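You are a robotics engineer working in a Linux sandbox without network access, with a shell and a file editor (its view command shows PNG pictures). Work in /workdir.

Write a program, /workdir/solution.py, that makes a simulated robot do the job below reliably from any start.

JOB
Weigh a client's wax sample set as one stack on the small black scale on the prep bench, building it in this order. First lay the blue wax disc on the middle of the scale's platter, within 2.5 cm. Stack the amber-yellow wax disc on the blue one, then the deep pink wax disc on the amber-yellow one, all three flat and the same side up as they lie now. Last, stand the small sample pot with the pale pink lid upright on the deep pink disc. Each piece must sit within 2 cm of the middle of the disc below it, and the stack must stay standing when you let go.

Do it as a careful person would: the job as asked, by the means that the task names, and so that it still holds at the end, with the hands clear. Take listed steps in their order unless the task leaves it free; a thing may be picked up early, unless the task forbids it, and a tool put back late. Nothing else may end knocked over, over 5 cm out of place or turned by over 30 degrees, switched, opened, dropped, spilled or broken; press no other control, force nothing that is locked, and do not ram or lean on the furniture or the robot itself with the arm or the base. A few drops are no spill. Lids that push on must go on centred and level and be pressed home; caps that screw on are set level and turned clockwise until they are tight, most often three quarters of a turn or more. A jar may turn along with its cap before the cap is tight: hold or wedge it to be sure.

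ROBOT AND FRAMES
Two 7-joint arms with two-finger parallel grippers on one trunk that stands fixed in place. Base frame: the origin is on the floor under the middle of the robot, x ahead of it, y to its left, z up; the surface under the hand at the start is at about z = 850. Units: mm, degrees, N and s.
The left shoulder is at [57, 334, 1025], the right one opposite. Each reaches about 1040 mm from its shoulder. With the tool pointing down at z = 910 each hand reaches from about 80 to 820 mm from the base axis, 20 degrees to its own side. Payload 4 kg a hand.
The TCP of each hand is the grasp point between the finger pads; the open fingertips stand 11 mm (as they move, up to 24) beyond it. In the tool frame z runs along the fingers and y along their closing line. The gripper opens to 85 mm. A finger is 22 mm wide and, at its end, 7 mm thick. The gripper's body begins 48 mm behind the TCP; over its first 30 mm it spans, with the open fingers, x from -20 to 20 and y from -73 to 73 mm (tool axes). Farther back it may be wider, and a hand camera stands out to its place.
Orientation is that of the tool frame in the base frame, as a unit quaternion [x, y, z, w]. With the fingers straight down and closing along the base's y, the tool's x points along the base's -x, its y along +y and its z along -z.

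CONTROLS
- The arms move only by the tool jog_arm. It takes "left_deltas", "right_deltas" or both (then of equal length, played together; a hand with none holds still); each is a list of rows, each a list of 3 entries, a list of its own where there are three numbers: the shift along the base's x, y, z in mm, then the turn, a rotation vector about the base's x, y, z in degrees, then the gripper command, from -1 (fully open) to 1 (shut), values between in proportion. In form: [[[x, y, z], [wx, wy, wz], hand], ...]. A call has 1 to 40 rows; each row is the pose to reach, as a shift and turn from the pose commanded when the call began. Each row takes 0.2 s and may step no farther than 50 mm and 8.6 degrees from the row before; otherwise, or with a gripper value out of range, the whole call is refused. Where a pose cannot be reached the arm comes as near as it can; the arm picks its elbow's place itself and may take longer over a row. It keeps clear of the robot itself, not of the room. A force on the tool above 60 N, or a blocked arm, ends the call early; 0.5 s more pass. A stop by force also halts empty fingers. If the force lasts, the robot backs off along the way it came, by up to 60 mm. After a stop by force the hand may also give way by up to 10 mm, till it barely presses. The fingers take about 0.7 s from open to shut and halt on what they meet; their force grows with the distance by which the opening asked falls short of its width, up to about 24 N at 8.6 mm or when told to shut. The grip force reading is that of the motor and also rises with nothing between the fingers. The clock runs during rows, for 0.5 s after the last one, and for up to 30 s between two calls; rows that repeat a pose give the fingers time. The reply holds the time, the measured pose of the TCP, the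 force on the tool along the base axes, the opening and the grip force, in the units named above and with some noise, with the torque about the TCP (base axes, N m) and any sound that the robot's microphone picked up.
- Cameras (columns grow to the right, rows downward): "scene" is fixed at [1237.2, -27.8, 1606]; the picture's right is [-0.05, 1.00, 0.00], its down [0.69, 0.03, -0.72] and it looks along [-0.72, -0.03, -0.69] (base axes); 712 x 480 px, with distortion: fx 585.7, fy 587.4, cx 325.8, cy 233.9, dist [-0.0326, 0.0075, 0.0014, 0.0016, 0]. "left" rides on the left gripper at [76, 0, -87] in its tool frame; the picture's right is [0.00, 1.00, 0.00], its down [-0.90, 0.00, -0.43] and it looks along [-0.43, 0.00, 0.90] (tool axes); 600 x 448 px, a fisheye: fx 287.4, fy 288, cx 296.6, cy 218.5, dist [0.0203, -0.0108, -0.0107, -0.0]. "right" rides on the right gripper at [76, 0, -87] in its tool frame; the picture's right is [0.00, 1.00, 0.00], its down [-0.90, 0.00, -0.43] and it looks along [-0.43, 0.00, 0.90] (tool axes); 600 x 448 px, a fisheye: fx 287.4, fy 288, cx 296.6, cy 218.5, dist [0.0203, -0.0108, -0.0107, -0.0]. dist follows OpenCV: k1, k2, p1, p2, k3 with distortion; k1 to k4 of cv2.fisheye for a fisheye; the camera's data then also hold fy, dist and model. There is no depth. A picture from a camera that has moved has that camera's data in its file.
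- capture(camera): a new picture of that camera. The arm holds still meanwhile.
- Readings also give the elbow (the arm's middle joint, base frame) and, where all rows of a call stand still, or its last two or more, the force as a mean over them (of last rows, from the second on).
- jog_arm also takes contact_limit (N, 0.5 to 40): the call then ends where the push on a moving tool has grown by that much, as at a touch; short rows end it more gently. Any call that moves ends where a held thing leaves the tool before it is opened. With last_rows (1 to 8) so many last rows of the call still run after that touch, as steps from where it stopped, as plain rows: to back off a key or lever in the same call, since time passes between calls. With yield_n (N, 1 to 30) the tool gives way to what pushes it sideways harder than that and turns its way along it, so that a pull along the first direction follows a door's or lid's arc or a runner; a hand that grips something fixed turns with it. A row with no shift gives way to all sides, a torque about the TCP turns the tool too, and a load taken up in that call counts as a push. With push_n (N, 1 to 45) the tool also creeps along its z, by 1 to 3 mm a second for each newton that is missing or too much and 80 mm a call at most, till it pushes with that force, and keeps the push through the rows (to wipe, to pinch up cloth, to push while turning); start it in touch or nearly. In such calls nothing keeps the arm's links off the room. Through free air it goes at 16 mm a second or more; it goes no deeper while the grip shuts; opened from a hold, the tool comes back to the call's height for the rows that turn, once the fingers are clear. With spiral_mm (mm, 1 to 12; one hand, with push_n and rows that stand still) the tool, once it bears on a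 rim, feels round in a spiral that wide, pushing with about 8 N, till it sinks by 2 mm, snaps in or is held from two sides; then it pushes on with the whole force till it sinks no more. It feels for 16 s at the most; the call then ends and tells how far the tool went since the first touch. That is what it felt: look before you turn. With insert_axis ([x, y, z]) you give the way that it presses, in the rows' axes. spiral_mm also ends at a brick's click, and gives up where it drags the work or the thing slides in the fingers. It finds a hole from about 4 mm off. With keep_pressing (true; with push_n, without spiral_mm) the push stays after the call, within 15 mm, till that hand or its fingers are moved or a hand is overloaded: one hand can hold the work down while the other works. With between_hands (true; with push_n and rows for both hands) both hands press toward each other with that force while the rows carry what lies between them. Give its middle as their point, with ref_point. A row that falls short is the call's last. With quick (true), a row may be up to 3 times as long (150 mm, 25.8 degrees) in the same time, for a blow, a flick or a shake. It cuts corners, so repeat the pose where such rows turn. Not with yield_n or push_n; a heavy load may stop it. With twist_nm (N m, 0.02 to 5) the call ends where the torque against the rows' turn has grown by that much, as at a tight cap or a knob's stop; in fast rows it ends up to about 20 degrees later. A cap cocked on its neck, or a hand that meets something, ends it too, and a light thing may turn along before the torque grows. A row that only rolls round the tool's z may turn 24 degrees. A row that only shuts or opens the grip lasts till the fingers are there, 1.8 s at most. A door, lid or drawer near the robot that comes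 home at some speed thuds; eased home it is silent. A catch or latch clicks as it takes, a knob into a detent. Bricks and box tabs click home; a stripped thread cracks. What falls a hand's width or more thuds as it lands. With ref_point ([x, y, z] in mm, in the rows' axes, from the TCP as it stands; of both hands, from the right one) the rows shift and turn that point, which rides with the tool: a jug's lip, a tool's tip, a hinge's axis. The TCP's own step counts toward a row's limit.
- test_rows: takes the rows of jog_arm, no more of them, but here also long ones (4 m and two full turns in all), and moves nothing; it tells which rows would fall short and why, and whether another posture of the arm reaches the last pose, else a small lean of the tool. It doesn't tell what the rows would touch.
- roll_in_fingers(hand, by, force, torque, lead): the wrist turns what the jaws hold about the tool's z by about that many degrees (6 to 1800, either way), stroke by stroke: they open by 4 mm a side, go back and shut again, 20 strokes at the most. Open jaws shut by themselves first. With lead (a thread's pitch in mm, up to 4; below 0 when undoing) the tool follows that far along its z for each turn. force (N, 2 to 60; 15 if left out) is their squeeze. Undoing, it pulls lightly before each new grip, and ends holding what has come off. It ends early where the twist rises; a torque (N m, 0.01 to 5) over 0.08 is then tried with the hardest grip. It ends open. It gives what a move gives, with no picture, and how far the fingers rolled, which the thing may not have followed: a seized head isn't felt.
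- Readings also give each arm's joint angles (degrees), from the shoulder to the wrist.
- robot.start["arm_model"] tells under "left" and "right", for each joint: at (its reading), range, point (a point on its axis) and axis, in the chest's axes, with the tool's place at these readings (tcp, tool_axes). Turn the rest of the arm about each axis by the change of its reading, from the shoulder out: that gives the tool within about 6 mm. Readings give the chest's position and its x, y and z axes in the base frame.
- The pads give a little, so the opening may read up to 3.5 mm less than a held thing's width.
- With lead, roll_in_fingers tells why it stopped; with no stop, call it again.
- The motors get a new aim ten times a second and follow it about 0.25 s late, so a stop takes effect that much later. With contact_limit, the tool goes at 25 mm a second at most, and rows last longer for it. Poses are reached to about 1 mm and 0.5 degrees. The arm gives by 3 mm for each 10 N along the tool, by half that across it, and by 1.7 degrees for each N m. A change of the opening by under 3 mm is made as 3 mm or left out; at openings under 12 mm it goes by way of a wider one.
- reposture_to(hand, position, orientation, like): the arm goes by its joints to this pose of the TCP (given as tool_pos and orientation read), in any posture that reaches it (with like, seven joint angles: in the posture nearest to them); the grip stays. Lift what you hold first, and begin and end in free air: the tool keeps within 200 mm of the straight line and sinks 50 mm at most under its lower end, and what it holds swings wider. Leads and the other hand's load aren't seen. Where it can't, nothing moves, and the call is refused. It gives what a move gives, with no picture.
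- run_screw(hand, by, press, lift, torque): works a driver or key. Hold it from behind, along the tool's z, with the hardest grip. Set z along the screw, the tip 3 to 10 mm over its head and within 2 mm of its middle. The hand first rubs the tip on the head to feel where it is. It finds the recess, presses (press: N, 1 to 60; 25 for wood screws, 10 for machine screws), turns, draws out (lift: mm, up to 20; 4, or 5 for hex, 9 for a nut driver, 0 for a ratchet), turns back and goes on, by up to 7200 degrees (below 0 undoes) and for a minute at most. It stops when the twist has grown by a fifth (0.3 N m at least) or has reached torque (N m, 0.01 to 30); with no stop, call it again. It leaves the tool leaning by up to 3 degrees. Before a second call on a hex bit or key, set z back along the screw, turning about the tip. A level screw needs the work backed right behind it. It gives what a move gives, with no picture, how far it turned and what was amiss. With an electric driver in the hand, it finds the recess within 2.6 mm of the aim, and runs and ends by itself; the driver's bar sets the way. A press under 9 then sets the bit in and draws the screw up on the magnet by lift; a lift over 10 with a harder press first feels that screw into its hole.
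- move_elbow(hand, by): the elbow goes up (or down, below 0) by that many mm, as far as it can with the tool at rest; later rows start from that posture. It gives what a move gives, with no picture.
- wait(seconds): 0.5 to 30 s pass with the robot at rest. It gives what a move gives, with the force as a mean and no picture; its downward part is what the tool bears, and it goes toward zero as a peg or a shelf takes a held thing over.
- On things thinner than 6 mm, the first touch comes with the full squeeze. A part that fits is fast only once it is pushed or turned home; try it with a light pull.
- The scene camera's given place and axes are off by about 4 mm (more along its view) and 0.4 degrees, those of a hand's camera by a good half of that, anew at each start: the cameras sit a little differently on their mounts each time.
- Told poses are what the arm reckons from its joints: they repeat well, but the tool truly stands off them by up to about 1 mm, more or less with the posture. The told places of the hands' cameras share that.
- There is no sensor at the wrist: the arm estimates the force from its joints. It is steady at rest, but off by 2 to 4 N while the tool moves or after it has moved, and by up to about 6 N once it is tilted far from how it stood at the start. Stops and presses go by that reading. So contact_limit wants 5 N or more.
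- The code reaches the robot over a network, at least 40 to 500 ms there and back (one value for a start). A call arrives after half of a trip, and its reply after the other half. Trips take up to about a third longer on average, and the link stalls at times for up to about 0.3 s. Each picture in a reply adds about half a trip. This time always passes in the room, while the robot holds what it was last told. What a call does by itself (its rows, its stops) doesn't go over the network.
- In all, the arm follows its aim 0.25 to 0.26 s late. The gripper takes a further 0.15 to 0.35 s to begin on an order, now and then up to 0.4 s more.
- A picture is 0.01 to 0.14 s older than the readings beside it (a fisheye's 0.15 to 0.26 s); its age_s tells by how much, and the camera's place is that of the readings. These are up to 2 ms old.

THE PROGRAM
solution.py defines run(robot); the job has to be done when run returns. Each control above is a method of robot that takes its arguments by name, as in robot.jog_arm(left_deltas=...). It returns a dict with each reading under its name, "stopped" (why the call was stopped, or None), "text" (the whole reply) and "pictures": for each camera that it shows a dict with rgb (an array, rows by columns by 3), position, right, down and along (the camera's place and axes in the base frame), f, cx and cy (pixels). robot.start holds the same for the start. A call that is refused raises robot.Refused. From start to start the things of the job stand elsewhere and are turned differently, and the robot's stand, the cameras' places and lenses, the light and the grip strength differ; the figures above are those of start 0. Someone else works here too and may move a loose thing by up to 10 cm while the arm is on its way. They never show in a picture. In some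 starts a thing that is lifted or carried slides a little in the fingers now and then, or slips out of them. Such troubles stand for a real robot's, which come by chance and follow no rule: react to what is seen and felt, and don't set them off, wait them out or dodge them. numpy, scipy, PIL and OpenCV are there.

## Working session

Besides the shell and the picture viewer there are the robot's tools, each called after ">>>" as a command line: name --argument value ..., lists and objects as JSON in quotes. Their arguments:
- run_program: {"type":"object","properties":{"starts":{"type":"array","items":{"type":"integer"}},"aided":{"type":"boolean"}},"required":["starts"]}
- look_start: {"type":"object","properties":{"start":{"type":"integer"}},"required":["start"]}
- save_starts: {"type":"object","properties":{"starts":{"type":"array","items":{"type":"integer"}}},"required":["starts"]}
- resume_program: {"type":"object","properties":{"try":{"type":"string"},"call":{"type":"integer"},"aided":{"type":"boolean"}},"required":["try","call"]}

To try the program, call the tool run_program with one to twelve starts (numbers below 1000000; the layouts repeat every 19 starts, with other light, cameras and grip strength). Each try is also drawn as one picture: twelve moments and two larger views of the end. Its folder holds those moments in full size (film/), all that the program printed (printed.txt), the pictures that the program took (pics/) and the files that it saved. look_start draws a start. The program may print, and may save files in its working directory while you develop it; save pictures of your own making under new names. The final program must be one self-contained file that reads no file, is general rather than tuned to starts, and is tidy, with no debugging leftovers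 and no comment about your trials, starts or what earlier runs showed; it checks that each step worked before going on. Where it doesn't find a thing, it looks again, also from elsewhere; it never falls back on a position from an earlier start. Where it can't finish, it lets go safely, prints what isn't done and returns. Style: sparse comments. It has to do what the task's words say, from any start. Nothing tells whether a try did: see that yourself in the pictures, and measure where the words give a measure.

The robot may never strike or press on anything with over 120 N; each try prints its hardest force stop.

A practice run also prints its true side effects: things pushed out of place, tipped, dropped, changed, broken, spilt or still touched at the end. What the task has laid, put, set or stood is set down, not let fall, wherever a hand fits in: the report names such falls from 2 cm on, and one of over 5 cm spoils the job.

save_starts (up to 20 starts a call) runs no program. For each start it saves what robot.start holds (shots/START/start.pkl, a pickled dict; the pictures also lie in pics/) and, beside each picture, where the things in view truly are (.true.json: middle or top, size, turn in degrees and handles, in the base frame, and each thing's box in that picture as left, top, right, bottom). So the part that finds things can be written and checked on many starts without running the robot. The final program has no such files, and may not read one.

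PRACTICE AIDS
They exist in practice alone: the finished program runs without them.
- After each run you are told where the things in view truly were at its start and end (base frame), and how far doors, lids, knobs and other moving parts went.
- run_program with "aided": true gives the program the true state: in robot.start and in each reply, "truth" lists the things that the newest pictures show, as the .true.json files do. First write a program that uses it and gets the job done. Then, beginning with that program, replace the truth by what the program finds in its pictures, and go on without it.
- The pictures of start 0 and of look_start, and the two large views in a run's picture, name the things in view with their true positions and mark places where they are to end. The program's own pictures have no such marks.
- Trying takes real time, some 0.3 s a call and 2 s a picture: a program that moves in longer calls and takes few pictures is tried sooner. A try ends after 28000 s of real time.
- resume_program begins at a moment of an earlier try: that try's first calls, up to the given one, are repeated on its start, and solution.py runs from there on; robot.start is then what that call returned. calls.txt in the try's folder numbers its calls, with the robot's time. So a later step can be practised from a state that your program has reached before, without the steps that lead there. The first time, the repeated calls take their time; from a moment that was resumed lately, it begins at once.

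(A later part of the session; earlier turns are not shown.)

```bash
cd /workdir/runs && cat 008_start16/trace.txt | cut -c1-230 | sed -n 1,200p
```

```text
6.3 l unfold 28 [330.0, 560.7, 1150.1] 85.1 [-0.1, -1.5, 0.6] [-25, 5, 17, 82, -2, 93, 42]  
12.9 r unfold 28 [329.9, -400.3, 1120.5] 85.1 [0.3, 1.2, 0.1] [-9, -5, 5, 98, 0, 87, 15]  
   PIC 0 scene locate_scale>overviews>survey azul[521.0, 143.0, 858.0]t0 hone[658.0, 227.0, 858.0]t0 rose[608.0, 410.0, 858.0]t0 samp[853.0, -36.0, 859.0]t0
17.6 r locate_scale>look>hover>travel 13 [740.8, -181.3, 1013.2] 85.1 [2.7, 0.1, -1.0] [10, 35, -4, 71, 4, 44, -2]  
   PIC 1 right locate_scale>look azul[521.0, 143.0, 858.0]t0 hone[658.0, 227.0, 858.0]t0 rose[608.0, 410.0, 858.0]t0 samp[853.0, -36.0, 859.0]t0
22.1 r locate_piece>leads>overviews>survey>rest>travel 13 [329.6, -400.0, 1120.3] 85.1 [-0.9, 0.9, -0.4] [-10, -5, 5, 98, 0, 87, 15]  
   PIC 2 scene locate_piece>leads>overviews>survey azul[521.0, 143.0, 858.0]t0 hone[658.0, 227.0, 858.0]t0 rose[608.0, 410.0, 858.0]t0 samp[853.0, -36.0, 859.0]t0
27.7 r locate_piece>look>hover>travel 15 [476.6, 96.4, 980.9] 85.1 [1.7, 1.4, 0.2] [32, 26, -20, 96, 18, 30, -14]  
   PIC 3 right locate_piece>look azul[521.0, 143.0, 858.0]t0 hone[658.0, 227.0, 858.0]t0 rose[608.0, 410.0, 858.0]t0 samp[853.0, -36.0, 859.0]t0
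31.0 r pick 4 [520.4, 141.9, 908.9] 55.2 [-1.2, 0.6, -1.0] [36, 38, -15, 89, 21, 25, -16]  
   PIC 4 right pick azul[521.0, 143.0, 858.0]t0 hone[658.0, 227.0, 858.0]t0 rose[608.0, 410.0, 858.0]t0 samp[853.0, -36.0, 859.0]t0
34.1 r pick 7 [519.5, 137.8, 877.2] 55.2 [0.4, 0.3, -0.1] [37, 40, -13, 92, 22, 21, -17]  
   PIC 5 right pick azul[521.0, 143.0, 858.0]t0 hone[658.0, 227.0, 858.0]t0 rose[608.0, 410.0, 858.0]t0 samp[853.0, -36.0, 859.0]t0
36.6 r pick>set_jaws 2 [519.5, 137.9, 876.2] 39.7 [1.0, 1.3, 0.0] [37, 40, -13, 92, 22, 20, -18]  
38.7 r put_on_stack>carry 18 [593.6, 95.9, 904.3] 26.4 [-0.3, -0.1, 0.2] [29, 41, -15, 84, 19, 27, -13] stopped in row 7 (right hand): the held thing left the tool; the commanded pose is now the 
40.5 r let_go>release>set_jaws 2 [593.5, 95.9, 904.1] 55.2 [0.7, 0.0, 0.5] [29, 41, -15, 84, 19, 27, -14]  
43.0 r let_go>release>withdraw 8 [537.7, 72.9, 1009.4] 55.2 [1.6, 0.7, -0.9] [44, 27, -2, 86, 19, 40, -34]  
44.5 r locate_piece>look>hover>travel 3 [546.9, 57.5, 981.4] 85.1 [1.3, 0.4, -0.4] [28, 28, -14, 91, 13, 32, -10]  
   PIC 6 right locate_piece>look azul[560.0, 121.0, 858.0]t0 hone[658.0, 227.0, 858.0]t0 rose[608.0, 410.0, 858.0]t0 samp[853.0, -36.0, 859.0]t0
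46.8 r locate_piece>look>hover>travel 2 [514.6, 77.3, 981.2] 85.1 [1.2, 1.1, -0.6] [32, 27, -15, 93, 14, 32, -11]  
   PIC 7 right locate_piece>look azul[560.0, 121.0, 858.0]t0 hone[658.0, 227.0, 858.0]t0 rose[608.0, 410.0, 858.0]t0 samp[853.0, -36.0, 859.0]t0
49.5 r pick 4 [559.5, 118.4, 908.3] 55.2 [0.2, 0.5, -1.1] [35, 39, -12, 86, 16, 26, -12]  
   PIC 8 right pick azul[560.0, 121.0, 858.0]t0 hone[658.0, 227.0, 858.0]t0 rose[608.0, 410.0, 858.0]t0 samp[853.0, -36.0, 859.0]t0
52.5 r pick 7 [557.5, 115.9, 875.7] 55.2 [1.3, -0.5, 0.6] [36, 41, -10, 89, 17, 21, -13]  
   PIC 9 right pick azul[560.0, 121.0, 858.0]t0 hone[658.0, 227.0, 858.0]t0 rose[608.0, 410.0, 858.0]t0 samp[853.0, -36.0, 859.0]t0
55.2 r pick>set_jaws 2 [557.7, 115.8, 876.8] 39.7 [1.3, 0.1, 1.0] [36, 41, -10, 89, 17, 21, -13]  
57.0 r put_on_stack>carry 16 [580.8, 85.6, 904.9] 26.4 [0.7, 1.0, 0.2] [31, 38, -11, 88, 16, 25, -11] stopped in row 5 (right hand): the held thing left the tool; the commanded pose is now the 
58.9 r let_go>release>set_jaws 2 [580.9, 85.5, 904.7] 55.2 [0.6, 1.1, 0.1] [32, 38, -11, 88, 16, 25, -11]  
61.6 r let_go>release>withdraw 8 [525.2, 62.4, 1010.6] 55.2 [1.2, 1.1, -2.4] [47, 25, 2, 89, 16, 39, -33]  
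63.7 r locate_piece>look>hover>travel 3 [534.8, 47.2, 980.8] 85.1 [0.2, 0.3, -0.3] [31, 26, -11, 94, 9, 30, -7]  
   PIC 10 right locate_piece>look azul[560.0, 119.0, 858.0]t0 hone[658.0, 227.0, 858.0]t0 rose[608.0, 410.0, 858.0]t0 samp[853.0, -36.0, 859.0]t0
65.6 r locate_piece>look>hover>travel 1 [514.4, 75.1, 981.6] 85.1 [1.0, 0.7, -0.2] [34, 26, -11, 94, 10, 31, -8]  
   PIC 11 right locate_piece>look azul[560.0, 119.0, 858.0]t0 hone[658.0, 227.0, 858.0]t0 rose[608.0, 410.0, 858.0]t0 samp[853.0, -36.0, 859.0]t0
68.4 r pick 4 [560.0, 116.8, 907.8] 55.2 [0.6, 0.2, -0.5] [36, 38, -9, 87, 12, 25, -8]  
   PIC 12 right pick azul[560.0, 119.0, 858.0]t0 hone[658.0, 227.0, 858.0]t0 rose[608.0, 410.0, 858.0]t0 samp[853.0, -36.0, 859.0]t0
71.4 r pick 7 [557.7, 114.0, 876.1] 55.2 [0.9, 0.8, 0.6] [37, 41, -7, 90, 12, 20, -10]  
   PIC 13 right pick azul[560.0, 119.0, 858.0]t0 hone[658.0, 227.0, 858.0]t0 rose[608.0, 410.0, 858.0]t0 samp[853.0, -36.0, 859.0]t0
74.0 r pick>set_jaws 2 [558.0, 114.1, 876.7] 39.7 [0.4, 1.0, 0.9] [37, 40, -7, 90, 12, 20, -10]  
76.1 r put_on_stack>carry 16 [610.9, 55.4, 912.8] 26.4 [-0.5, 2.4, -0.9] [30, 38, -8, 86, 10, 26, -7] stopped in row 7 (right hand): the held thing left the tool; the commanded pose is now the 
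78.1 r let_go>release>set_jaws 2 [611.2, 55.3, 912.9] 55.2 [-0.7, 2.4, -1.1] [30, 38, -8, 86, 10, 26, -7]  
80.4 r let_go>release>withdraw 7 [555.4, 32.1, 1017.8] 55.2 [0.8, 1.1, -0.8] [42, 24, 3, 88, 12, 39, -24]  
81.8 r locate_piece>look>hover>travel 2 [561.5, 21.1, 981.3] 85.1 [1.7, 0.6, 0.2] [30, 26, -7, 93, 6, 31, -4]  
   PIC 14 right locate_piece>look azul[585.0, 92.0, 858.0]t0 hone[658.0, 227.0, 858.0]t0 rose[608.0, 410.0, 858.0]t0 samp[853.0, -36.0, 859.0]t0
83.8 r locate_piece>look>hover>travel 2 [537.2, 49.8, 981.5] 85.1 [1.5, 0.1, -0.7] [33, 26, -8, 94, 7, 31, -5]  
   PIC 15 right locate_piece>look azul[585.0, 92.0, 858.0]t0 hone[658.0, 227.0, 858.0]t0 rose[608.0, 410.0, 858.0]t0 samp[853.0, -36.0, 859.0]t0
86.4 r pick 4 [583.8, 90.0, 908.2] 55.2 [-1.1, 1.2, 0.3] [34, 38, -7, 87, 8, 25, -5]  
   PIC 16 right pick azul[585.0, 92.0, 858.0]t0 hone[658.0, 227.0, 858.0]t0 rose[608.0, 410.0, 858.0]t0 samp[853.0, -36.0, 859.0]t0
89.4 r pick 7 [581.7, 87.1, 875.8] 55.2 [0.1, 0.6, 1.0] [35, 40, -5, 90, 9, 20, -6]  
   PIC 17 right pick azul[585.0, 92.0, 858.0]t0 hone[658.0, 227.0, 858.0]t0 rose[608.0, 410.0, 858.0]t0 samp[853.0, -36.0, 859.0]t0
92.0 r pick>set_jaws 2 [581.9, 87.1, 876.7] 39.7 [-0.2, 1.0, 0.8] [35, 40, -5, 90, 9, 20, -6]  
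96.5 r put_on_stack>carry 14 [760.3, -42.4, 904.7] 39.7 [0.9, 0.7, -1.8] [20, 49, -4, 65, 5, 36, -3]  
   PIC 18 right put_on_stack>check_hold azul[765.0, -40.0, 886.0]t0 hone[658.0, 227.0, 858.0]t0 rose[608.0, 410.0, 858.0]t0 samp[853.0, -36.0, 859.0]t0
99.5 r put_on_stack>carry 6 [759.0, -120.3, 924.4] 39.7 [1.2, 0.9, 0.0] [15, 44, -3, 72, 4, 34, -2]  
   PIC 19 right put_on_stack>check_hold azul[764.0, -119.0, 906.0]t0 hone[658.0, 227.0, 858.0]t0 rose[608.0, 410.0, 858.0]t0 samp[853.0, -36.0, 859.0]t0
102.3 r put_on_stack 6 [803.4, -170.3, 920.3] 39.7 [1.6, -0.4, -0.9] [8, 49, -6, 63, 2, 38, 5]  
106.5 r put_on_stack>set_down 40 [803.4, -170.4, 908.2] 39.7 [1.7, -0.2, 3.0] [8, 49, -6, 64, 3, 37, 5] stopped in row 16 (right hand): the force on the tool changed by as much as was asked; the 
107.8 r put_on_stack>set_down 1 [803.1, -170.3, 909.2] 39.7 [1.3, -0.3, 1.6] [8, 49, -6, 64, 2, 37, 4]  
109.5 r put_on_stack>set_down>release>set_jaws 2 [802.9, -170.4, 909.1] 55.2 [1.7, -0.8, 1.3] [8, 49, -6, 64, 2, 37, 4]  
111.9 r put_on_stack>set_down>release>withdraw 7 [745.6, -187.9, 1014.1] 55.2 [-0.5, 1.2, 0.1] [6, 36, -7, 70, 2, 44, 5]  
113.5 r locate_piece>look>hover>travel 1 [746.1, -184.4, 1014.4] 85.1 [1.5, 1.0, -1.5] [10, 36, -4, 70, 3, 44, -2]  
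   PIC 20 right locate_piece>look azul[808.0, -169.0, 891.0]t0 hone[658.0, 227.0, 858.0]t0 rose[608.0, 410.0, 858.0]t0 samp[853.0, -36.0, 859.0]t0
118.6 r locate_piece>leads>overviews>survey>rest>travel 13 [331.3, -400.1, 1120.2] 85.1 [0.7, 1.9, -0.2] [-10, -5, 4, 97, 0, 87, 14]  
   PIC 21 scene locate_piece>leads>overviews>survey azul[808.0, -169.0, 891.0]t0 hone[658.0, 227.0, 858.0]t0 rose[608.0, 410.0, 858.0]t0 samp[853.0, -36.0, 859.0]t0
124.7 r locate_piece>look>hover>travel 18 [611.0, 179.5, 981.4] 85.1 [0.3, 1.9, -1.3] [35, 45, -17, 60, 16, 46, -9]  
   PIC 22 right locate_piece>look azul[808.0, -169.0, 891.0]t0 hone[658.0, 227.0, 858.0]t0 rose[608.0, 410.0, 858.0]t0 samp[853.0, -36.0, 859.0]t0
127.3 r pick 4 [658.0, 224.8, 909.1] 55.2 [-0.1, 1.5, -0.5] [37, 59, -16, 45, 17, 48, -7]  
   PIC 23 right pick azul[808.0, -169.0, 891.0]t0 hone[658.0, 227.0, 858.0]t0 rose[608.0, 410.0, 858.0]t0 samp[853.0, -36.0, 859.0]t0
131.0 r pick 7 [654.7, 223.0, 875.9] 55.2 [1.0, 1.1, -0.4] [38, 60, -14, 49, 18, 43, -8]  
   PIC 24 right pick azul[808.0, -169.0, 891.0]t0 hone[658.0, 227.0, 858.0]t0 rose[608.0, 410.0, 858.0]t0 samp[853.0, -36.0, 859.0]t0
133.5 r pick>set_jaws 2 [654.8, 222.9, 875.7] 40.3 [1.1, 1.2, 0.2] [38, 60, -14, 49, 18, 43, -8]  
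135.1 r put_on_stack>carry 21 [645.6, 184.7, 904.4] 25.9 [-0.1, 1.8, -2.4] [35, 53, -14, 59, 17, 40, -10] stopped in row 5 (right hand): the held thing left the tool; the commanded pose is now the 
137.0 r let_go>release>set_jaws 2 [645.5, 184.8, 904.3] 55.2 [0.1, 1.3, -2.3] [35, 53, -14, 59, 17, 40, -10]  
140.3 r let_go>release>withdraw 8 [590.5, 161.5, 1008.2] 55.2 [0.1, 0.6, 0.9] [47, 41, -2, 62, 18, 51, -34]  
141.9 r locate_piece>look>hover>travel 3 [602.0, 143.8, 982.3] 85.1 [0.3, 0.6, 1.3] [33, 40, -15, 69, 14, 42, -8]  
   PIC 25 right locate_piece>look azul[808.0, -169.0, 891.0]t0 hone[659.0, 228.0, 858.0]t0 rose[608.0, 410.0, 858.0]t0 samp[853.0, -36.0, 859.0]t0
144.0 r locate_piece>look>hover>travel 2 [616.2, 185.6, 980.7] 85.1 [0.3, 0.8, 1.8] [37, 46, -14, 57, 15, 48, -8]  
   PIC 26 right locate_piece>look azul[808.0, -169.0, 891.0]t0 hone[659.0, 228.0, 858.0]t0 rose[608.0, 410.0, 858.0]t0 samp[853.0, -36.0, 859.0]t0
146.7 r pick 4 [660.1, 225.5, 908.5] 55.2 [1.2, 0.8, -0.1] [38, 59, -14, 45, 15, 47, -6]  
   PIC 27 right pick azul[808.0, -169.0, 891.0]t0 hone[659.0, 228.0, 858.0]t0 rose[608.0, 410.0, 858.0]t0 samp[853.0, -36.0, 859.0]t0
149.7 r pick 7 [657.9, 223.1, 876.4] 55.2 [-0.5, 0.1, 2.2] [38, 60, -13, 49, 15, 42, -7]  
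   PIC 28 right pick azul[808.0, -169.0, 891.0]t0 hone[659.0, 228.0, 858.0]t0 rose[608.0, 410.0, 858.0]t0 samp[853.0, -36.0, 859.0]t0
152.2 r pick>set_jaws 2 [658.0, 223.0, 876.5] 40.0 [-0.9, -0.1, 1.7] [38, 60, -13, 49, 15, 42, -7]  
154.9 r put_on_stack>carry 20 [637.0, 99.2, 904.5] 25.9 [0.6, -0.8, 0.9] [30, 45, -11, 76, 14, 31, -10] stopped in row 9 (right hand): the held thing left the tool; the commanded pose is now the 
156.6 r let_go>release>set_jaws 2 [637.0, 99.1, 904.6] 55.2 [0.9, -0.6, 0.5] [30, 44, -11, 76, 14, 31, -10]  
159.2 r let_go>release>withdraw 8 [581.8, 75.3, 1009.5] 55.2 [-1.3, 0.1, 0.7] [42, 31, 0, 79, 15, 42, -28]  
160.9 r locate_piece>look>hover>travel 3 [589.5, 63.1, 981.2] 85.1 [0.9, 0.7, 0.1] [30, 32, -11, 83, 11, 35, -7]  
   PIC 29 right locate_piece>look azul[808.0, -169.0, 891.0]t0 hone[647.0, 147.0, 858.0]t0 rose[608.0, 410.0, 858.0]t0 samp[853.0, -36.0, 859.0]t0
163.6 r locate_piece>look>hover>travel 2 [600.1, 108.4, 982.7] 85.1 [0.3, 0.2, -0.3] [32, 37, -11, 75, 11, 39, -7]  
   PIC 30 right locate_piece>look azul[808.0, -169.0, 891.0]t0 hone[647.0, 147.0, 858.0]t0 rose[608.0, 410.0, 858.0]t0 samp[853.0, -36.0, 859.0]t0
166.2 r pick 4 [646.5, 144.2, 908.1] 55.2 [1.2, 0.6, -0.1] [34, 49, -10, 66, 12, 36, -7]  
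   PIC 31 right pick azul[808.0, -169.0, 891.0]t0 hone[647.0, 147.0, 858.0]t0 rose[608.0, 410.0, 858.0]t0 samp[853.0, -36.0, 859.0]t0
169.2 r pick 7 [643.4, 142.1, 876.0] 55.2 [1.8, 0.5, 1.5] [34, 50, -9, 69, 12, 31, -8]  
   PIC 32 right pick azul[808.0, -169.0, 891.0]t0 hone[647.0, 147.0, 858.0]t0 rose[608.0, 410.0, 858.0]t0 samp[853.0, -36.0, 859.0]t0
171.4 r pick>set_jaws 2 [643.5, 142.4, 876.9] 39.2 [2.0, 0.8, 1.7] [34, 50, -9, 69, 12, 31, -8]  
175.7 r put_on_stack>carry 13 [761.8, -40.5, 904.9] 39.2 [0.6, 0.9, 0.5] [19, 49, -7, 65, 9, 36, -5]  
   PIC 33 right put_on_stack>check_hold azul[808.0, -169.0, 891.0]t0 hone[767.0, -39.0, 886.0]t0 rose[608.0, 410.0, 858.0]t0 samp[853.0, -36.0, 859.0]t0
178.6 r put_on_stack>carry 6 [760.8, -118.3, 925.5] 39.2 [0.3, 0.7, 0.7] [13, 44, -7, 70, 7, 36, -4]  
   PIC 34 right put_on_stack>check_hold azul[808.0, -169.0, 891.0]t0 hone[766.0, -116.0, 907.0]t0 rose[608.0, 410.0, 858.0]t0 samp[853.0, -36.0, 859.0]t0
182.1 r put_on_stack 6 [805.4, -169.4, 936.2] 39.2 [0.8, 1.1, 1.1] [7, 48, -9, 62, 6, 41, 2]  
186.9 r put_on_stack>set_down 40 [805.1, -169.5, 924.0] 39.2 [-0.3, 0.8, 3.3] [7, 49, -9, 63, 6, 39, 2] stopped in row 19 (right hand): the force on the tool changed by as much as was asked; the 
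188.0 r put_on_stack>set_down 1 [805.1, -169.5, 924.4] 39.2 [-0.1, 1.6, 2.6] [6, 49, -9, 62, 6, 40, 3]  
189.7 r put_on_stack>set_down>release>set_jaws 2 [805.0, -169.5, 924.2] 54.7 [-0.1, 1.1, 0.5] [7, 49, -9, 62, 6, 40, 3]  
192.1 r put_on_stack>set_down>release>withdraw 7 [748.1, -187.6, 1029.0] 54.7 [0.4, 1.1, -0.7] [5, 36, -10, 67, 5, 48, 3]  
193.8 r locate_piece>look>hover>travel 1 [747.4, -182.9, 1030.1] 84.8 [-0.1, 0.4, -0.6] [8, 35, -8, 68, 6, 47, -3]  
   PIC 35 right locate_piece>look azul[808.0, -169.0, 890.0]t0 hone[810.0, -168.0, 906.0]t0 rose[608.0, 410.0, 858.0]t0 samp[853.0, -36.0, 859.0]t0
199.0 r locate_piece>leads>overviews>survey>rest>travel 13 [331.1, -400.6, 1120.3] 84.8 [0.0, 1.8, -1.1] [-13, -4, 1, 97, 0, 88, 15]  
   PIC 36 scene locate_piece>leads>overviews>survey azul[808.0, -169.0, 890.0]t0 hone[810.0, -168.0, 906.0]t0 rose[608.0, 410.0, 858.0]t0 samp[853.0, -36.0, 859.0]t0
205.3 r locate_piece>look>hover>travel 22 [565.2, 354.1, 979.1] 84.8 [-1.0, 2.2, -0.1] [45, 53, -22, 56, 32, 29, -19]  
   PIC 37 right locate_piece>look azul[808.0, -169.0, 890.0]t0 hone[810.0, -168.0, 906.0]t0 rose[608.0, 410.0, 858.0]t0 samp[853.0, -36.0, 859.0]t0
208.0 r pick 4 [604.1, 403.5, 908.1] 54.7 [-0.2, 0.4, -0.5] [47, 68, -23, 36, 32, 33, -13]  
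   PIC 38 right pick azul[808.0, -169.0, 890.0]t0 hone[810.0, -168.0, 906.0]t0 rose[608.0, 410.0, 858.0]t0 samp[853.0, -36.0, 859.0]t0
211.1 r pick 7 [605.4, 401.6, 875.1] 54.7 [-0.2, 1.2, 0.9] [47, 70, -21, 39, 32, 29, -15]  
   PIC 39 right pick azul[808.0, -169.0, 890.0]t0 hone[810.0, -168.0, 906.0]t0 rose[608.0, 410.0, 858.0]t0 samp[853.0, -36.0, 859.0]t0
214.2 r pick>set_jaws 2 [603.9, 402.1, 875.2] 36.5 [0.6, 1.3, 0.1] [47, 69, -21, 39, 32, 28, -15]  
221.7 r put_on_stack>carry 32 [762.1, -41.8, 902.4] 36.0 [2.0, 2.2, -0.9] [18, 45, -6, 86, 35, 4, -32]  
   PIC 40 right put_on_stack>check_hold azul[808.0, -169.0, 890.0]t0 hone[810.0, -168.0, 906.0]t0 rose[770.0, -39.0, 885.0]t2 samp[853.0, -36.0, 859.0]t0
224.5 r put_on_stack>carry 6 [760.1, -118.2, 924.2] 36.0 [2.8, 1.5, -0.5] [14, 40, -4, 90, 34, 4, -32]  
   PIC 41 right put_on_stack>check_hold azul[808.0, -169.0, 890.0]t0 hone[810.0, -168.0, 906.0]t0 rose[769.0, -115.0, 906.0]t2 samp[853.0, -36.0, 859.0]t0
227.6 r put_on_stack 8 [799.2, -171.3, 964.2] 36.0 [2.6, 2.5, 0.0] [-3, 42, -22, 82, 36, 14, -23]  
234.6 r put_on_stack>set_down 40 [799.2, -171.4, 939.1] 36.0 [1.1, 0.7, 1.8] [0, 43, -18, 84, 37, 10, -25] stopped in row 30 (right hand): the force on the tool changed by as much as was asked; the 
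235.6 r put_on_stack>set_down 1 [799.2, -171.4, 940.0] 36.0 [0.9, -0.1, 0.6] [-1, 44, -19, 83, 37, 11, -24]  
237.4 r put_on_stack>set_down>release>set_jaws 2 [799.2, -171.4, 940.0] 55.7 [0.7, 0.4, -0.4] [-2, 44, -20, 83, 37, 11, -24]  
239.7 r put_on_stack>set_down>release>withdraw 7 [741.3, -188.9, 1043.8] 55.7 [2.8, 2.1, -1.8] [-10, 31, -30, 88, 31, 20, -18]  
241.2 r locate_piece>look>hover>travel 3 [751.7, -182.9, 1047.2] 85.1 [-0.7, -0.8, -0.5] [-3, 39, -31, 64, 27, 53, -15]  
   PIC 42 right locate_piece>look azul[808.0, -169.0, 890.0]t0 hone[810.0, -168.0, 906.0]t0 rose[807.0, -169.0, 922.0]t0 samp[853.0, -36.0, 859.0]t0
245.8 r locate_piece>leads>overviews>survey>rest>travel 13 [328.7, -399.9, 1119.7] 85.1 [1.5, 0.5, -1.2] [-43, -5, -25, 97, -2, 87, 18]  
   PIC 43 scene locate_piece>leads>overviews>survey azul[808.0, -169.0, 890.0]t0 hone[810.0, -168.0, 906.0]t0 rose[807.0, -169.0, 922.0]t0 samp[853.0, -36.0, 859.0]t0
251.5 r locate_piece>look>hover>travel 16 [789.1, -57.6, 983.2] 85.1 [-0.4, 1.0, -0.4] [8, 52, -33, 50, 33, 54, -15]  
   PIC 44 right locate_piece>look azul[808.0, -169.0, 890.0]t0 hone[810.0, -168.0, 906.0]t0 rose[807.0, -169.0, 922.0]t0 samp[853.0, -36.0, 859.0]t0
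255.1 r pick>hover>travel 5 [788.6, -25.2, 980.5] 85.1 [1.7, -0.5, 0.3] [28, 52, -11, 49, 41, 55, -59]  
257.5 r pick 4 [848.5, -35.0, 909.8] 45.1 [1.0, -1.7, -0.7] [25, 64, -11, 38, 40, 53, -54]  
   PIC 45 right pick azul[808.0, -169.0, 890.0]t0 hone[810.0, -168.0, 906.0]t0 rose[807.0, -169.0, 922.0]t0 samp[853.0, -36.0, 859.0]t0
260.4 r pick 7 [845.7, -35.6, 876.0] 45.1 [2.1, -0.3, 1.7] [25, 65, -11, 42, 44, 49, -58]  
   PIC 46 right pick azul[808.0, -169.0, 890.0]t0 hone[810.0, -168.0, 906.0]t0 rose[807.0, -169.0, 922.0]t0 samp[853.0, -36.0, 859.0]t0
262.7 r pick>set_jaws 2 [845.5, -35.7, 876.6] 30.7 [2.1, -0.2, 1.0] [25, 65, -11, 42, 44, 49, -59]  
265.4 r put_on_stack>carry 8 [759.5, -42.8, 912.0] 30.7 [1.0, 1.5, -0.5] [8, 48, -26, 76, 44, 25, -32]  
   PIC 47 right put_on_stack>check_hold azul[808.0, -169.0, 890.0]t0 hone[810.0, -168.0, 906.0]t0 rose[807.0, -169.0, 922.0]t0 samp[766.0, -40.0, 895.0]t0
267.9 r put_on_stack>carry 5 [757.2, -120.7, 923.1] 30.7 [1.3, -0.5, 0.3] [1, 44, -27, 82, 45, 24, -34]  
   PIC 48 right put_on_stack>check_hold azul[808.0, -169.0, 890.0]t0 hone[810.0, -168.0, 906.0]t0 rose[807.0, -169.0, 922.0]t0 samp[765.0, -118.0, 906.0]t0
271.0 r put_on_stack 8 [802.8, -170.4, 966.6] 30.7 [1.2, 1.5, -0.5] [-7, 47, -35, 71, 39, 33, -20]  
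275.4 r put_on_stack>set_down 40 [803.0, -170.5, 955.3] 30.7 [2.1, 1.2, 2.5] [-6, 47, -34, 72, 40, 31, -21] stopped in row 17 (right hand): the force on the tool changed by as much as was asked; the 
276.5 r put_on_stack>set_down 1 [803.0, -170.5, 955.9] 30.7 [2.1, 1.4, 0.9] [-6, 48, -34, 71, 40, 32, -20]  
278.2 r put_on_stack>set_down>release>set_jaws 2 [802.5, -170.8, 955.6] 44.8 [2.3, 1.0, -0.5] [-6, 48, -34, 71, 40, 32, -20]  
280.5 r put_on_stack>set_down>release>withdraw 7 [744.9, -188.1, 1061.4] 44.8 [2.7, 0.5, -0.6] [-13, 35, -40, 75, 32, 40, -16]  
281.8 r locate_piece>look>hover>travel 2 [748.2, -183.8, 1061.5] 84.8 [0.5, -0.8, -1.0] [-6, 39, -38, 62, 31, 56, -17]  
   PIC 49 right locate_piece>look azul[808.0, -169.0, 890.0]t0 hone[810.0, -168.0, 906.0]t0 rose[807.0, -169.0, 922.0]t0 samp[810.0, -168.0, 940.0]t0
286.5 r rest>travel 13 [329.5, -399.1, 1121.0] 84.8 [0.2, 0.1, 0.1] [-54, -5, -34, 97, -3, 88, 19]  
```

```bash
cd /workdir && cat > solution.py <<'EOF'
def run(robot):
    def jaws(o, n=2):
        return robot.jog_arm(right_deltas=[[[0,0,0],[0,0,0],1-2*o/85.]]*n)
    for x in (37, 36, 35, 34, 33, 32, 31):
        jaws(48)
        r = jaws(x)
        out = [(r['right_opening'], r['right_grip_force'])]
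        for _ in range(3):
            r = robot.wait(seconds=4)
            out.append((r['right_opening'], r['right_grip_force']))
        print(x, out)
        if r['right_opening'] < 38.7: break
    jaws(48)
    r = jaws(37.5); print('lasting', r['right_opening'], r['right_grip_force'])
    jaws(55)
EOF
```

```text
(no output)
```

>>> resume_program --try "008_start9" --call 64 --aided true

```text
start 9: the program ran to its end; ended at 257 s after 38 calls; force stops 0; side effects: none; picture: runs/011_start9/film.png
truly, at the start (base frame, mm): azulene wax tablet middle [740.0, -109.0, 858.0], turned -140.0 degrees; bench scale pan top [810.0, -270.0, 883.0], turned -90.0 degrees; honey wax tablet middle [531.0, 67.0, 858.0], turned 4.0 degrees; rose wax tablet middle [565.0, 171.0, 858.0], turned -176.0 degrees; sample pot of cream middle [669.0, -133.0, 859.0], turned -78.0 degrees; bench cloth middle [537.0, -198.0, 853.0], its own corners [[647.0, -291.0, 853.0], [632.0, -94.0, 854.0], [434.0, -108.0, 853.0], [449.0, -305.0, 853.0]], 100% lying open; bench scale tare button middle [724.0, -316.0, 875.0], slid to -0.0 (shut 0.0, open 3.0); bench scale middle [793.0, -270.0, 861.0], turned -90.0 degrees; bench scale platter middle [812.0, -270.0, 881.0], slid to 0.4 (shut 0.0, open 6.0); open tub of contact gel middle [760.0, 240.0, 875.0], turned -90.0 degrees; prep bench end stack top drawer middle [617.0, -139.0, 698.0], slid to 0.0 (shut 0.0, open 343.0); gel spatula middle [740.0, 30.0, 855.0], turned 94.0 degrees
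truly, at the end (base frame, mm): azulene wax tablet middle [809.0, -270.0, 890.0], turned -151.0 degrees; bench scale pan top [810.0, -270.0, 882.0], turned -90.0 degrees; honey wax tablet middle [810.0, -270.0, 906.0], turned -27.0 degrees; rose wax tablet middle [566.0, 171.0, 858.0], turned -176.0 degrees; sample pot of cream middle [669.0, -133.0, 859.0], turned -78.0 degrees; open tub of contact gel middle [760.0, 240.0, 875.0], turned -90.0 degrees; gel spatula middle [740.0, 30.0, 855.0], turned 94.0 degrees; prep bench second-row stack top drawer middle [617.0, 322.0, 698.0], slid to -0.0 (shut 0.0, open 343.0); clay brush middle [815.0, 20.0, 856.0], turned 87.0 degrees; open tub of clay mask middle [910.0, 230.0, 875.0], turned -90.0 degrees; prep bench end stack top drawer middle [617.0, -139.0, 698.0], slid to 0.0 (shut 0.0, open 343.0); bench cloth middle [537.0, -198.0, 853.0], its own corners [[647.0, -291.0, 853.0], [632.0, -94.0, 854.0], [434.0, -108.0, 853.0], [449.0, -305.0, 853.0]], 100% lying open; cordless firming wand middle [910.0, 21.0, 866.0], turned -90.0 degrees; cordless firming wand power switch middle [910.0, 8.0, 882.0], turned to -7.0 degrees (shut -7.0, open 7.0); practice belly pad middle [810.0, 460.0, 880.0], turned -90.0 degrees; prep bench second-row stack second drawer middle [617.0, 322.0, 521.0], slid to 0.0 (shut 0.0, open 343.0)
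truly, parts that move: bench scale tare button slides from 0 (shut) to 3 (open) mm: -0 at the start, -0 to -0 on the way, -0 at the end; bench scale platter slides from 0 (shut) to 6 (open) mm: 0.4 at the start, 0.4 to 0.4 on the way, 0.4 at the end; prep bench end stack top drawer slides from 0 (shut) to 343 (open) mm: 0 at the start, 0 to 0 on the way, 0 at the end; prep bench second-row stack top drawer slides from 0 (shut) to 343 (open) mm: -0 at the start, -0 to -0 on the way, -0 at the end; cordless firming wand power switch turns from -7 (shut) to 7 (open) degrees: -7 at the start, -7 to -7 on the way, -7 at the end; prep bench second-row stack second drawer slides from 0 (shut) to 343 (open) mm: 0 at the start, 0 to 0 on the way, 0 at the end
37 [(39.9, 8.8), (39.9, 7.5), (39.9, 7.6), (39.9, 8.1)]
36 [(39.9, 11.0), (39.6, 11.1), (39.6, 10.9), (39.6, 11.5)]
35 [(39.6, 14.3), (39.6, 14.1), (39.6, 15.4), (39.6, 14.7)]
34 [(39.6, 21.6), (39.6, 22.2), (39.6, 22.2), (39.6, 21.6)]
33 [(39.6, 21.8), (39.6, 22.0), (39.6, 21.6), (39.6, 21.9)]
32 [(38.9, 22.7), (38.9, 22.7), (38.9, 22.9), (38.9, 22.5)]
31 [(38.3, 28.3), (38.3, 28.1), (38.3, 28.2), (38.3, 28.2)]
lasting 38.9 3.9
```

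>>> resume_program --try "008_start18" --call 56 --aided true

```text
start 18: the program ran to its end; ended at 236 s after 38 calls; force stops 0; side effects: none; picture: runs/012_start18/film.png
truly, at the start (base frame, mm): azulene wax tablet middle [518.0, 204.0, 858.0], turned 170.0 degrees; bench scale pan top [860.0, -220.0, 883.0], turned -90.0 degrees; honey wax tablet middle [703.0, 10.0, 858.0], turned -70.0 degrees; rose wax tablet middle [513.0, 458.0, 858.0], turned -31.0 degrees; sample pot of cream middle [688.0, 233.0, 859.0], turned 53.0 degrees; bench cloth middle [587.0, -148.0, 853.0], its own corners [[697.0, -241.0, 853.0], [682.0, -44.0, 854.0], [484.0, -58.0, 853.0], [499.0, -255.0, 853.0]], 100% lying open; open tub of contact gel middle [810.0, 290.0, 875.0], turned -90.0 degrees; prep bench second-row stack top drawer middle [667.0, 372.0, 698.0], slid to -0.0 (shut 0.0, open 343.0); bench scale tare button middle [774.0, -266.0, 875.0], slid to -0.0 (shut 0.0, open 3.0); prep bench end stack top drawer middle [667.0, -89.0, 698.0], slid to 0.0 (shut 0.0, open 343.0); practice belly pad middle [860.0, 510.0, 880.0], turned -90.0 degrees; gel spatula middle [790.0, 80.0, 855.0], turned 94.0 degrees
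truly, at the end (base frame, mm): azulene wax tablet middle [859.0, -220.0, 890.0], turned 133.0 degrees; bench scale pan top [860.0, -220.0, 882.0], turned -90.0 degrees; honey wax tablet middle [860.0, -219.0, 906.0], turned -86.0 degrees; rose wax tablet middle [513.0, 458.0, 858.0], turned -31.0 degrees; sample pot of cream middle [688.0, 233.0, 859.0], turned 53.0 degrees; prep bench second-row stack top drawer middle [667.0, 372.0, 698.0], slid to -0.0 (shut 0.0, open 343.0); open tub of contact gel middle [810.0, 290.0, 875.0], turned -90.0 degrees; practice belly pad middle [860.0, 510.0, 880.0], turned -90.0 degrees; prep bench second-row stack second drawer middle [667.0, 372.0, 521.0], slid to 0.0 (shut 0.0, open 343.0); pair of eye shields middle [800.0, 770.0, 858.0], turned 100.0 degrees
truly, parts that move: prep bench second-row stack top drawer slides from 0 (shut) to 343 (open) mm: -0 at the start, -0 to -0 on the way, -0 at the end; bench scale tare button slides from 0 (shut) to 3 (open) mm: -0 at the start, -0 to -0 on the way, -0 at the end; prep bench end stack top drawer slides from 0 (shut) to 343 (open) mm: 0 at the start, 0 to 0 on the way, 0 at the end; bench scale platter slides from 0 (shut) to 6 (open) mm: 0.4 at the start, 0.4 to 1.7 on the way, 0.6 at the end; cordless firming wand power switch turns from -7 (shut) to 7 (open) degrees: -7 at the start, -7 to -7 on the way, -7 at the end; prep bench second-row stack second drawer slides from 0 (shut) to 343 (open) mm: 0 at the start, 0 to 0 on the way, 0 at the end
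37 [(40.3, 7.7), (40.3, 7.3), (40.3, 7.9), (40.3, 7.9)]
36 [(40.3, 12.4), (40.3, 12.5), (40.3, 12.4), (40.3, 12.6)]
35 [(40.3, 13.6), (40.3, 13.5), (40.3, 13.1), (40.3, 13.9)]
34 [(40.0, 16.6), (40.0, 16.3), (40.0, 17.0), (40.0, 17.1)]
33 [(40.0, 19.7), (40.0, 20.1), (40.0, 20.6), (40.0, 20.1)]
32 [(40.0, 23.4), (40.0, 23.3), (40.0, 23.1), (40.0, 23.7)]
31 [(39.6, 25.8), (39.6, 26.0), (39.6, 25.5), (39.6, 25.7)]
lasting 39.6 6.8
```

>>> resume_program --try "008_start16" --call 113 --aided true

```text
start 16: the program ran to its end; ended at 311 s after 28 calls; force stops 0; side effects: none; picture: runs/013_start16/film.png
truly, at the start (base frame, mm): azulene wax tablet middle [521.0, 143.0, 858.0], turned 134.0 degrees; bench scale pan top [810.0, -170.0, 883.0], turned -90.0 degrees; honey wax tablet middle [658.0, 227.0, 858.0], turned 122.0 degrees; rose wax tablet middle [608.0, 410.0, 858.0], turned -124.0 degrees; sample pot of cream middle [853.0, -36.0, 859.0], turned 171.0 degrees; bench cloth middle [537.0, -98.0, 853.0], its own corners [[647.0, -191.0, 853.0], [632.0, 6.0, 854.0], [434.0, -8.0, 853.0], [449.0, -205.0, 853.0]], 100% lying open; bench scale tare button middle [724.0, -216.0, 875.0], slid to -0.0 (shut 0.0, open 3.0); bench scale middle [793.0, -170.0, 861.0], turned -90.0 degrees; bench scale platter middle [812.0, -170.0, 881.0], slid to 0.4 (shut 0.0, open 6.0); prep bench end stack top drawer middle [617.0, -39.0, 698.0], slid to 0.0 (shut 0.0, open 343.0); gel spatula middle [740.0, 130.0, 855.0], turned 94.0 degrees
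truly, at the end (base frame, mm): azulene wax tablet middle [808.0, -169.0, 890.0], turned 111.0 degrees; bench scale pan top [810.0, -170.0, 882.0], turned -90.0 degrees; honey wax tablet middle [810.0, -168.0, 906.0], turned 92.0 degrees; rose wax tablet middle [610.0, 409.0, 858.0], turned -124.0 degrees; sample pot of cream middle [853.0, -36.0, 859.0], turned 171.0 degrees; open tub of contact gel middle [760.0, 340.0, 875.0], turned -90.0 degrees; prep bench second-row stack top drawer middle [617.0, 422.0, 698.0], slid to -0.0 (shut 0.0, open 343.0); practice belly pad middle [810.0, 560.0, 880.0], turned -90.0 degrees; open tub of clay mask middle [910.0, 330.0, 875.0], turned -90.0 degrees; gel spatula middle [740.0, 130.0, 855.0], turned 94.0 degrees; clay brush middle [815.0, 120.0, 856.0], turned 87.0 degrees; prep bench second-row stack second drawer middle [617.0, 422.0, 521.0], slid to 0.0 (shut 0.0, open 343.0); jar of clay mask middle [965.0, 460.0, 875.0], turned -90.0 degrees; lid of the jar of clay mask middle [965.0, 460.0, 898.0], turned -90.0 degrees; mask mixer start button middle [1014.0, 472.0, 895.0], slid to -0.0 (shut 0.0, open 3.0); cordless firming wand middle [910.0, 121.0, 866.0], turned -90.0 degrees
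truly, parts that move: bench scale tare button slides from 0 (shut) to 3 (open) mm: -0 at the start, -0 to -0 on the way, -0 at the end; bench scale platter slides from 0 (shut) to 6 (open) mm: 0.4 at the start, 0.4 to 1.8 on the way, 0.6 at the end; prep bench end stack top drawer slides from 0 (shut) to 343 (open) mm: 0 at the start, 0 to 0 on the way, 0 at the end; cordless firming wand power switch turns from -7 (shut) to 7 (open) degrees: -7 at the start, -7 to -7 on the way, -7 at the end; prep bench second-row stack top drawer slides from 0 (shut) to 343 (open) mm: -0 at the start, -0 to -0 on the way, -0 at the end; prep bench end stack second drawer slides from 0 (shut) to 343 (open) mm: 0 at the start, 0 to 0 on the way, 0 at the end; label printer print button slides from 0 (shut) to 3 (open) mm: -0 at the start, -0 to -0 on the way, -0 at the end; prep bench second-row stack second drawer slides from 0 (shut) to 343 (open) mm: 0 at the start, 0 to 0 on the way, 0 at the end
37 [(40.3, 15.9), (40.3, 15.6), (40.3, 16.4), (40.3, 15.9)]
36 [(40.3, 24.6), (40.3, 24.3), (40.3, 24.2), (40.3, 24.0)]
35 [(40.3, 24.3), (40.3, 24.7), (40.3, 24.4), (40.3, 24.7)]
34 [(39.7, 24.5), (39.7, 24.7), (39.7, 24.6), (39.7, 24.0)]
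33 [(38.4, 25.2), (38.4, 25.4), (38.4, 24.9), (38.4, 24.7)]
lasting 38.7 4.1
```

```bash
cd /workdir/runs && for d in 008_start2 008_start12 008_start9 008_start18 007_start0; do echo == $d; grep -E "pick>set_jaws|carry|put_on_stack [0-9]" $d/trace.txt | awk '{printf "%s %s %s | ", $1,$3,$8} END {print ""}'; done; for d in 006_start1 006_start2 006_start12 003_start5; do echo == $d; cut -c1-200 $d/printed.txt | head -70; done
```

```text
== 008_start2
35.5 pick>set_jaws 40.3 | 39.9 put_on_stack>carry 40.3 | 42.8 put_on_stack>carry 40.3 | 44.8 put_on_stack 40.0 | 71.8 pick>set_jaws 40.0 | 77.0 put_on_stack>carry 40.0 | 79.0 put_on_stack>carry 40.0 | 81.1 put_on_stack 40.0 | 107.2 pick>set_jaws 39.7 | 113.8 put_on_stack>carry 39.1 | 115.9 put_on_stack>carry 39.1 | 118.1 put_on_stack 39.1 | 145.2 pick>set_jaws 30.7 | 150.2 put_on_stack>carry 30.7 | 152.2 put_on_stack>carry 30.7 | 154.8 put_on_stack 30.7 | 
== 008_start12
47.6 pick>set_jaws 40.5 | 52.7 put_on_stack>carry 40.5 | 54.6 put_on_stack>carry 40.0 | 56.5 put_on_stack 40.0 | 82.0 pick>set_jaws 39.2 | 86.7 put_on_stack>carry 39.2 | 88.6 put_on_stack>carry 39.2 | 90.5 put_on_stack 39.2 | 116.0 pick>set_jaws 39.6 | 117.8 put_on_stack>carry 26.0 | 130.0 pick>set_jaws 39.6 | 135.0 put_on_stack>carry 38.4 | 136.9 put_on_stack>carry 38.4 | 139.2 put_on_stack 34.4 | 166.3 pick>set_jaws 30.8 | 171.8 put_on_stack>carry 30.8 | 173.7 put_on_stack>carry 30.4 | 176.0 put_on_stack 30.4 | 
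== 008_start9
48.1 pick>set_jaws 39.9 | 49.8 put_on_stack>carry 39.9 | 52.5 put_on_stack>carry 39.9 | 55.5 put_on_stack 39.9 | 85.4 pick>set_jaws 39.3 | 89.9 put_on_stack>carry 39.3 | 92.6 put_on_stack>carry 39.3 | 95.3 put_on_stack 39.3 | 125.9 pick>set_jaws 36.3 | 131.1 put_on_stack>carry 36.0 | 133.8 put_on_stack>carry 36.0 | 136.8 put_on_stack 36.0 | 165.4 pick>set_jaws 30.4 | 167.7 put_on_stack>carry 30.4 | 170.5 put_on_stack>carry 30.4 | 173.6 put_on_stack 30.4 | 
== 008_start18
36.0 pick>set_jaws 39.6 | 41.7 put_on_stack>carry 39.6 | 43.8 put_on_stack>carry 39.6 | 46.0 put_on_stack 39.6 | 73.6 pick>set_jaws 39.2 | 76.5 put_on_stack>carry 39.2 | 79.7 put_on_stack>carry 39.2 | 82.0 put_on_stack 39.2 | 113.5 pick>set_jaws 37.3 | 121.3 put_on_stack>carry 37.3 | 123.6 put_on_stack>carry 37.3 | 126.2 put_on_stack 37.3 | 157.4 pick>set_jaws 30.4 | 162.5 put_on_stack>carry 30.4 | 164.6 put_on_stack>carry 30.4 | 167.2 put_on_stack 30.4 | 
== 007_start0
34.2 _run_module_as_main>_run_code>pick>set_jaws 39.9 | 40.0 _run_module_as_main>_run_code>put_on_stack>carry 39.3 | 42.5 _run_module_as_main>_run_code>put_on_stack>carry 39.3 | 45.1 _run_module_as_main>_run_code>put_on_stack 39.3 | 82.0 _run_module_as_main>_run_code>pick>set_jaws 39.9 | 85.8 _run_module_as_main>_run_code>put_on_stack>carry 39.9 | 88.0 _run_module_as_main>_run_code>put_on_stack>carry 36.0 | 90.5 _run_module_as_main>_run_code>put_on_stack 36.0 | 118.3 _run_module_as_main>_run_code>pick>set_jaws 39.3 | 123.7 _run_module_as_main>_run_code>put_on_stack>carry 39.3 | 126.2 _run_module_as_main>_run_code>put_on_stack>carry 39.3 | 128.8 _run_module_as_main>_run_code>put_on_stack 39.3 | 156.8 _run_module_as_main>_run_code>pick>set_jaws 30.3 | 162.4 _run_module_as_main>_run_code>put_on_stack>carry 30.3 | 164.9 _run_module_as_main>_run_code>put_on_stack>carry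 30.3 | 167.7 _run_module_as_main>_run_code>put_on_stack 30.3 | 
== 006_start1
set azulene wax tablet 22.0 [  4.7   0.1 -16. ] 0 40.3
moved honey wax tablet
set honey wax tablet 23.2 [  5.6   0.8 -17.2] 0 40.0
set rose wax tablet 23.1 [  4.    1.  -17.1] 1 39.7
set sample pot of cream 25.4 [  5.3   0.7 -17.4] 0 30.7
== 006_start2
set azulene wax tablet 24.0 [  5.    1.4 -17. ] 1 39.7
moved honey wax tablet
set honey wax tablet 24.7 [  4.   -1.8 -16.7] 0 40.3
set honey wax tablet 22.6 [  5.    1.8 -17.6] 0 40.0
set rose wax tablet 23.0 [  4.8   1.4 -17. ] 0 39.7
set sample pot of cream 25.6 [  5.5   1.4 -17.6] 0 30.7
== 006_start12
set azulene wax tablet 33.3 [  6.3  -4.3 -24.3] 3 35.1
set azulene wax tablet 29.3 [  6.6   2.2 -23.3] 0 36.0
set honey wax tablet 28.3 [  6.5   1.5 -22.3] 4 36.8
set rose wax tablet 25.2 [  3.8   1.3 -18.2] 0 39.6
moved sample pot of cream
set sample pot of cream 27.2 [  4.4  -2.9 -17.2] 0 30.4
set sample pot of cream 25.5 [  5.7   2.2 -17.5] 0 30.8
== 003_start5
left 2.4 None [ 349.6  519.8 1150.2] [0.0, 1.0, -0.001, 0.001] 85.1 0.0 [1.1, 0.5, 1.5] [31.1, 7.9, 76.0, 84.5, -7.9, 93.6, -135.6] []
right 5.9 None [ 369.   -73.2 1149.2] [1.0, -0.001, 0.002, -0.002] 85.1 0.1 [-1.0, -1.2, 0.2] [83.0, 16.7, 62.0, 75.5, -14.9, 96.0, -23.8] []
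right 8.8 None [559.3 130.2 908.9] [0.934, 0.25, 0.248, -0.064] 55.3 0.0 [-0.3, -0.3, -0.2] [69.0, 43.8, 40.1, 84.7, -36.2, 33.2, 11.4] []
right 10.0 None [560.5 129.4 882.5] [0.934, 0.249, 0.249, -0.064] 55.3 0.1 [-1.0, -0.2, 0.2] [67.6, 45.5, 37.4, 86.3, -37.7, 29.2, 13.0] []
right 15.7 stopped in row 25 (right hand): the force on the tool changed by as much as was asked; the commanded pose now lies on the row's line, as far along as the tool got [559.9 129.9 872.8] [0.934
time_s: 15.7
left_tool_pos: [349.6, 519.8, 1150.2]
left_orientation: [0.0, 1.0, -0.001, 0.001]
left_ft_force: [1.1, 0.6, 1.3]
left_moment: [0.0, 0.05, -0.08]
left_opening: 85.1
left_grip_force: 0.1
le
   wait [559.9, 130.0, 872.8] [-0.4, -0.7, 0.8]
right 17.8 None [560.  130.1 909.6] [0.934, 0.249, 0.249, -0.064] 55.3 0.1 [-1.2, 0.2, -0.5] [68.5, 43.6, 39.3, 84.6, -35.3, 32.8, 10.8] []
right 19.1 None [560.2 130.2 909.7] [0.934, 0.249, 0.249, -0.064] 40.5 0.1 [-1.1, -0.3, -0.5] [68.5, 43.6, 39.3, 84.6, -35.3, 32.8, 10.8] []
right 20.4 None [560.1 129.8 882. ] [0.932, 0.253, 0.25, -0.066] 40.5 0.1 [-0.3, 0.3, 0.5] [66.9, 45.1, 36.1, 86.6, -36.8, 28.5, 13.1] []
right 25.1 stopped in row 21 (right hand): the force on the tool changed by as much as was asked; the commanded pose now lies on the row's line, as far along as the tool got [560.  129.7 874.6] [0.932
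time_s: 25.1
left_tool_pos: [349.6, 519.8, 1150.2]
left_orientation: [0.0, 1.0, -0.001, 0.001]
left_ft_force: [1.0, 0.6, 1.2]
left_moment: [0.01, 0.08, -0.09]
left_opening: 85.1
left_grip_force: 0.0
l
   wait [560.1, 128.6, 874.8] [0.2, 1.3, 0.3]
right 27.3 None [559.3 129.4 909.9] [0.932, 0.254, 0.25, -0.068] 40.5 0.0 [0.2, -0.4, -0.9] [67.6, 42.9, 37.7, 85.3, -34.7, 31.8, 11.3] []
right 28.7 None [560.5 129.6 909.8] [0.933, 0.25, 0.251, -0.067] 30.4 0.1 [-1.7, -0.2, -1.1] [67.9, 43.2, 38.1, 85.1, -34.6, 31.9, 10.6] []
right 29.9 None [559.7 130.4 881.7] [0.933, 0.249, 0.251, -0.066] 30.0 0.1 [-0.7, 0.9, 0.6] [66.7, 45.0, 35.6, 86.7, -36.0, 28.0, 11.8] []
right 34.4 stopped in row 19 (right hand): the force on the tool changed by as much as was asked; the commanded pose now lies on the row's line, as far along as the tool got [560.  130.3 875.7] [0.933
time_s: 34.4
left_tool_pos: [349.6, 519.8, 1150.2]
left_orientation: [0.0, 1.0, -0.001, 0.001]
left_ft_force: [1.2, 0.6, 1.3]
left_moment: [-0.02, 0.07, -0.1]
left_opening: 85.1
left_grip_force: 0.1
l
   wait [560.1, 130.7, 875.7] [0.9, 0.2, 0.3]
right 36.3 None [560.6 129.9 909.9] [0.933, 0.25, 0.251, -0.066] 30.0 0.0 [-0.5, 0.8, -2.1] [67.5, 43.0, 37.5, 85.0, -33.8, 31.7, 10.0] []
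right 38.0 None [559.7 129.6 910. ] [0.967, 0.256, -0.001, 0.0] 40.1 0.0 [-0.6, 0.2, 0.7] [49.3, 60.9, 27.4, 33.0, -23.8, 89.2, -5.1] []
right 39.2 None [559.8 130.8 882.2] [0.967, 0.256, -0.001, -0.001] 40.1 0.0 [-0.4, -1.6, 1.2] [49.8, 61.7, 27.0, 36.6, -23.8, 85.1, -4.4] []
right 44.8 stopped in row 25 (right hand): the force on the tool changed by as much as was asked; the commanded pose now lies on the row's line, as far along as the tool got [560.2 129.7 872.1] [0.967
time_s: 44.8
left_tool_pos: [349.6, 519.8, 1150.2]
left_orientation: [0.0, 1.0, -0.001, 0.001]
left_ft_force: [1.0, 0.9, 1.6]
left_moment: [0.02, 0.06, -0.09]
left_opening: 85.1
left_grip_force: 0.1
l
   wait [560.4, 129.7, 872.1] [0.5, -1.3, 1.0]
right 46.9 None [560.  129.8 909.9] [0.967, 0.256, -0.001, -0.001] 40.5 0.0 [-0.2, 0.5, 1.0] [49.1, 60.8, 26.6, 33.1, -23.1, 89.0, -5.3] []
right 49.1 None [487.4  10.2 918.5] [0.951, 0.168, 0.256, -0.044] 56.0 0.1 [0.2, 0.5, 0.2] [80.4, 31.3, 50.2, 110.7, -36.6, 22.3, 10.2] []
right 51.3 None [487.3  10.1 877.4] [0.951, 0.168, 0.255, -0.043] 56.4 0.1 [-1.0, -0.6, -0.3] [74.3, 34.0, 41.2, 113.0, -41.0, 15.0, 13.9] []
right 54.2 None [487.3  10.2 877.7] [0.951, 0.168, 0.255, -0.043] 38.8 17.5 [-1.0, -0.6, -0.1] [74.3, 33.9, 41.3, 113.0, -40.9, 15.1, 13.9] []
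right 55.2 None [486.9  10.4 918. ] [0.951, 0.169, 0.255, -0.043] 38.8 17.0 [-0.2, -0.6, -0.8] [80.1, 31.3, 49.6, 110.6, -35.7, 22.2, 9.4] []
right 57.7 None [ 559.8  -20.  1100.4] [0.791, 0.553, 0.213, -0.15] 38.8 17.4 [0.7, -0.3, 0.2] [37.8, 24.0, 28.3, 75.9, -39.0, 69.0, 66.7] []
right 60.6 None [ 561.2  -20.  1099.2] [0.527, 0.368, 0.628, -0.439] 38.8 17.1 [1.7, -1.4, -0.3] [8.2, 41.9, 6.8, 116.7, -116.9, 94.9, 158.4] []
left 62.9 None [ 520.4  329.6 1149.5] [0.0, 1.0, 0.001, -0.001] 85.1 0.0 [0.4, 0.3, 0.3] [35.0, 28.5, 66.2, 63.3, -26.5, 102.9, -158.0] []
right 80.0 None [ 560.1  -20.1 1130.5] [0.348, 0.244, 0.743, -0.517] 38.8 17.3 [1.3, -1.9, -1.7] [3.7, 60.2, -11.2, 108.5, -121.7, 115.3, 174.0] []
right 82.8 None [ 559.4  -19.8 1150.1] [0.71, 0.494, 0.411, -0.287] 38.8 17.3 [0.0, 0.3, -1.7] [13.9, 16.7, 7.8, 96.6, -70.8, 57.3, 99.7] []
right 84.7 None [ 560.1  -20.4 1179.1] [0.793, 0.552, 0.21, -0.148] 38.8 17.0 [0.9, 0.0, -0.7] [29.8, 23.2, 17.0, 60.8, -31.2, 79.8, 55.6] []
```

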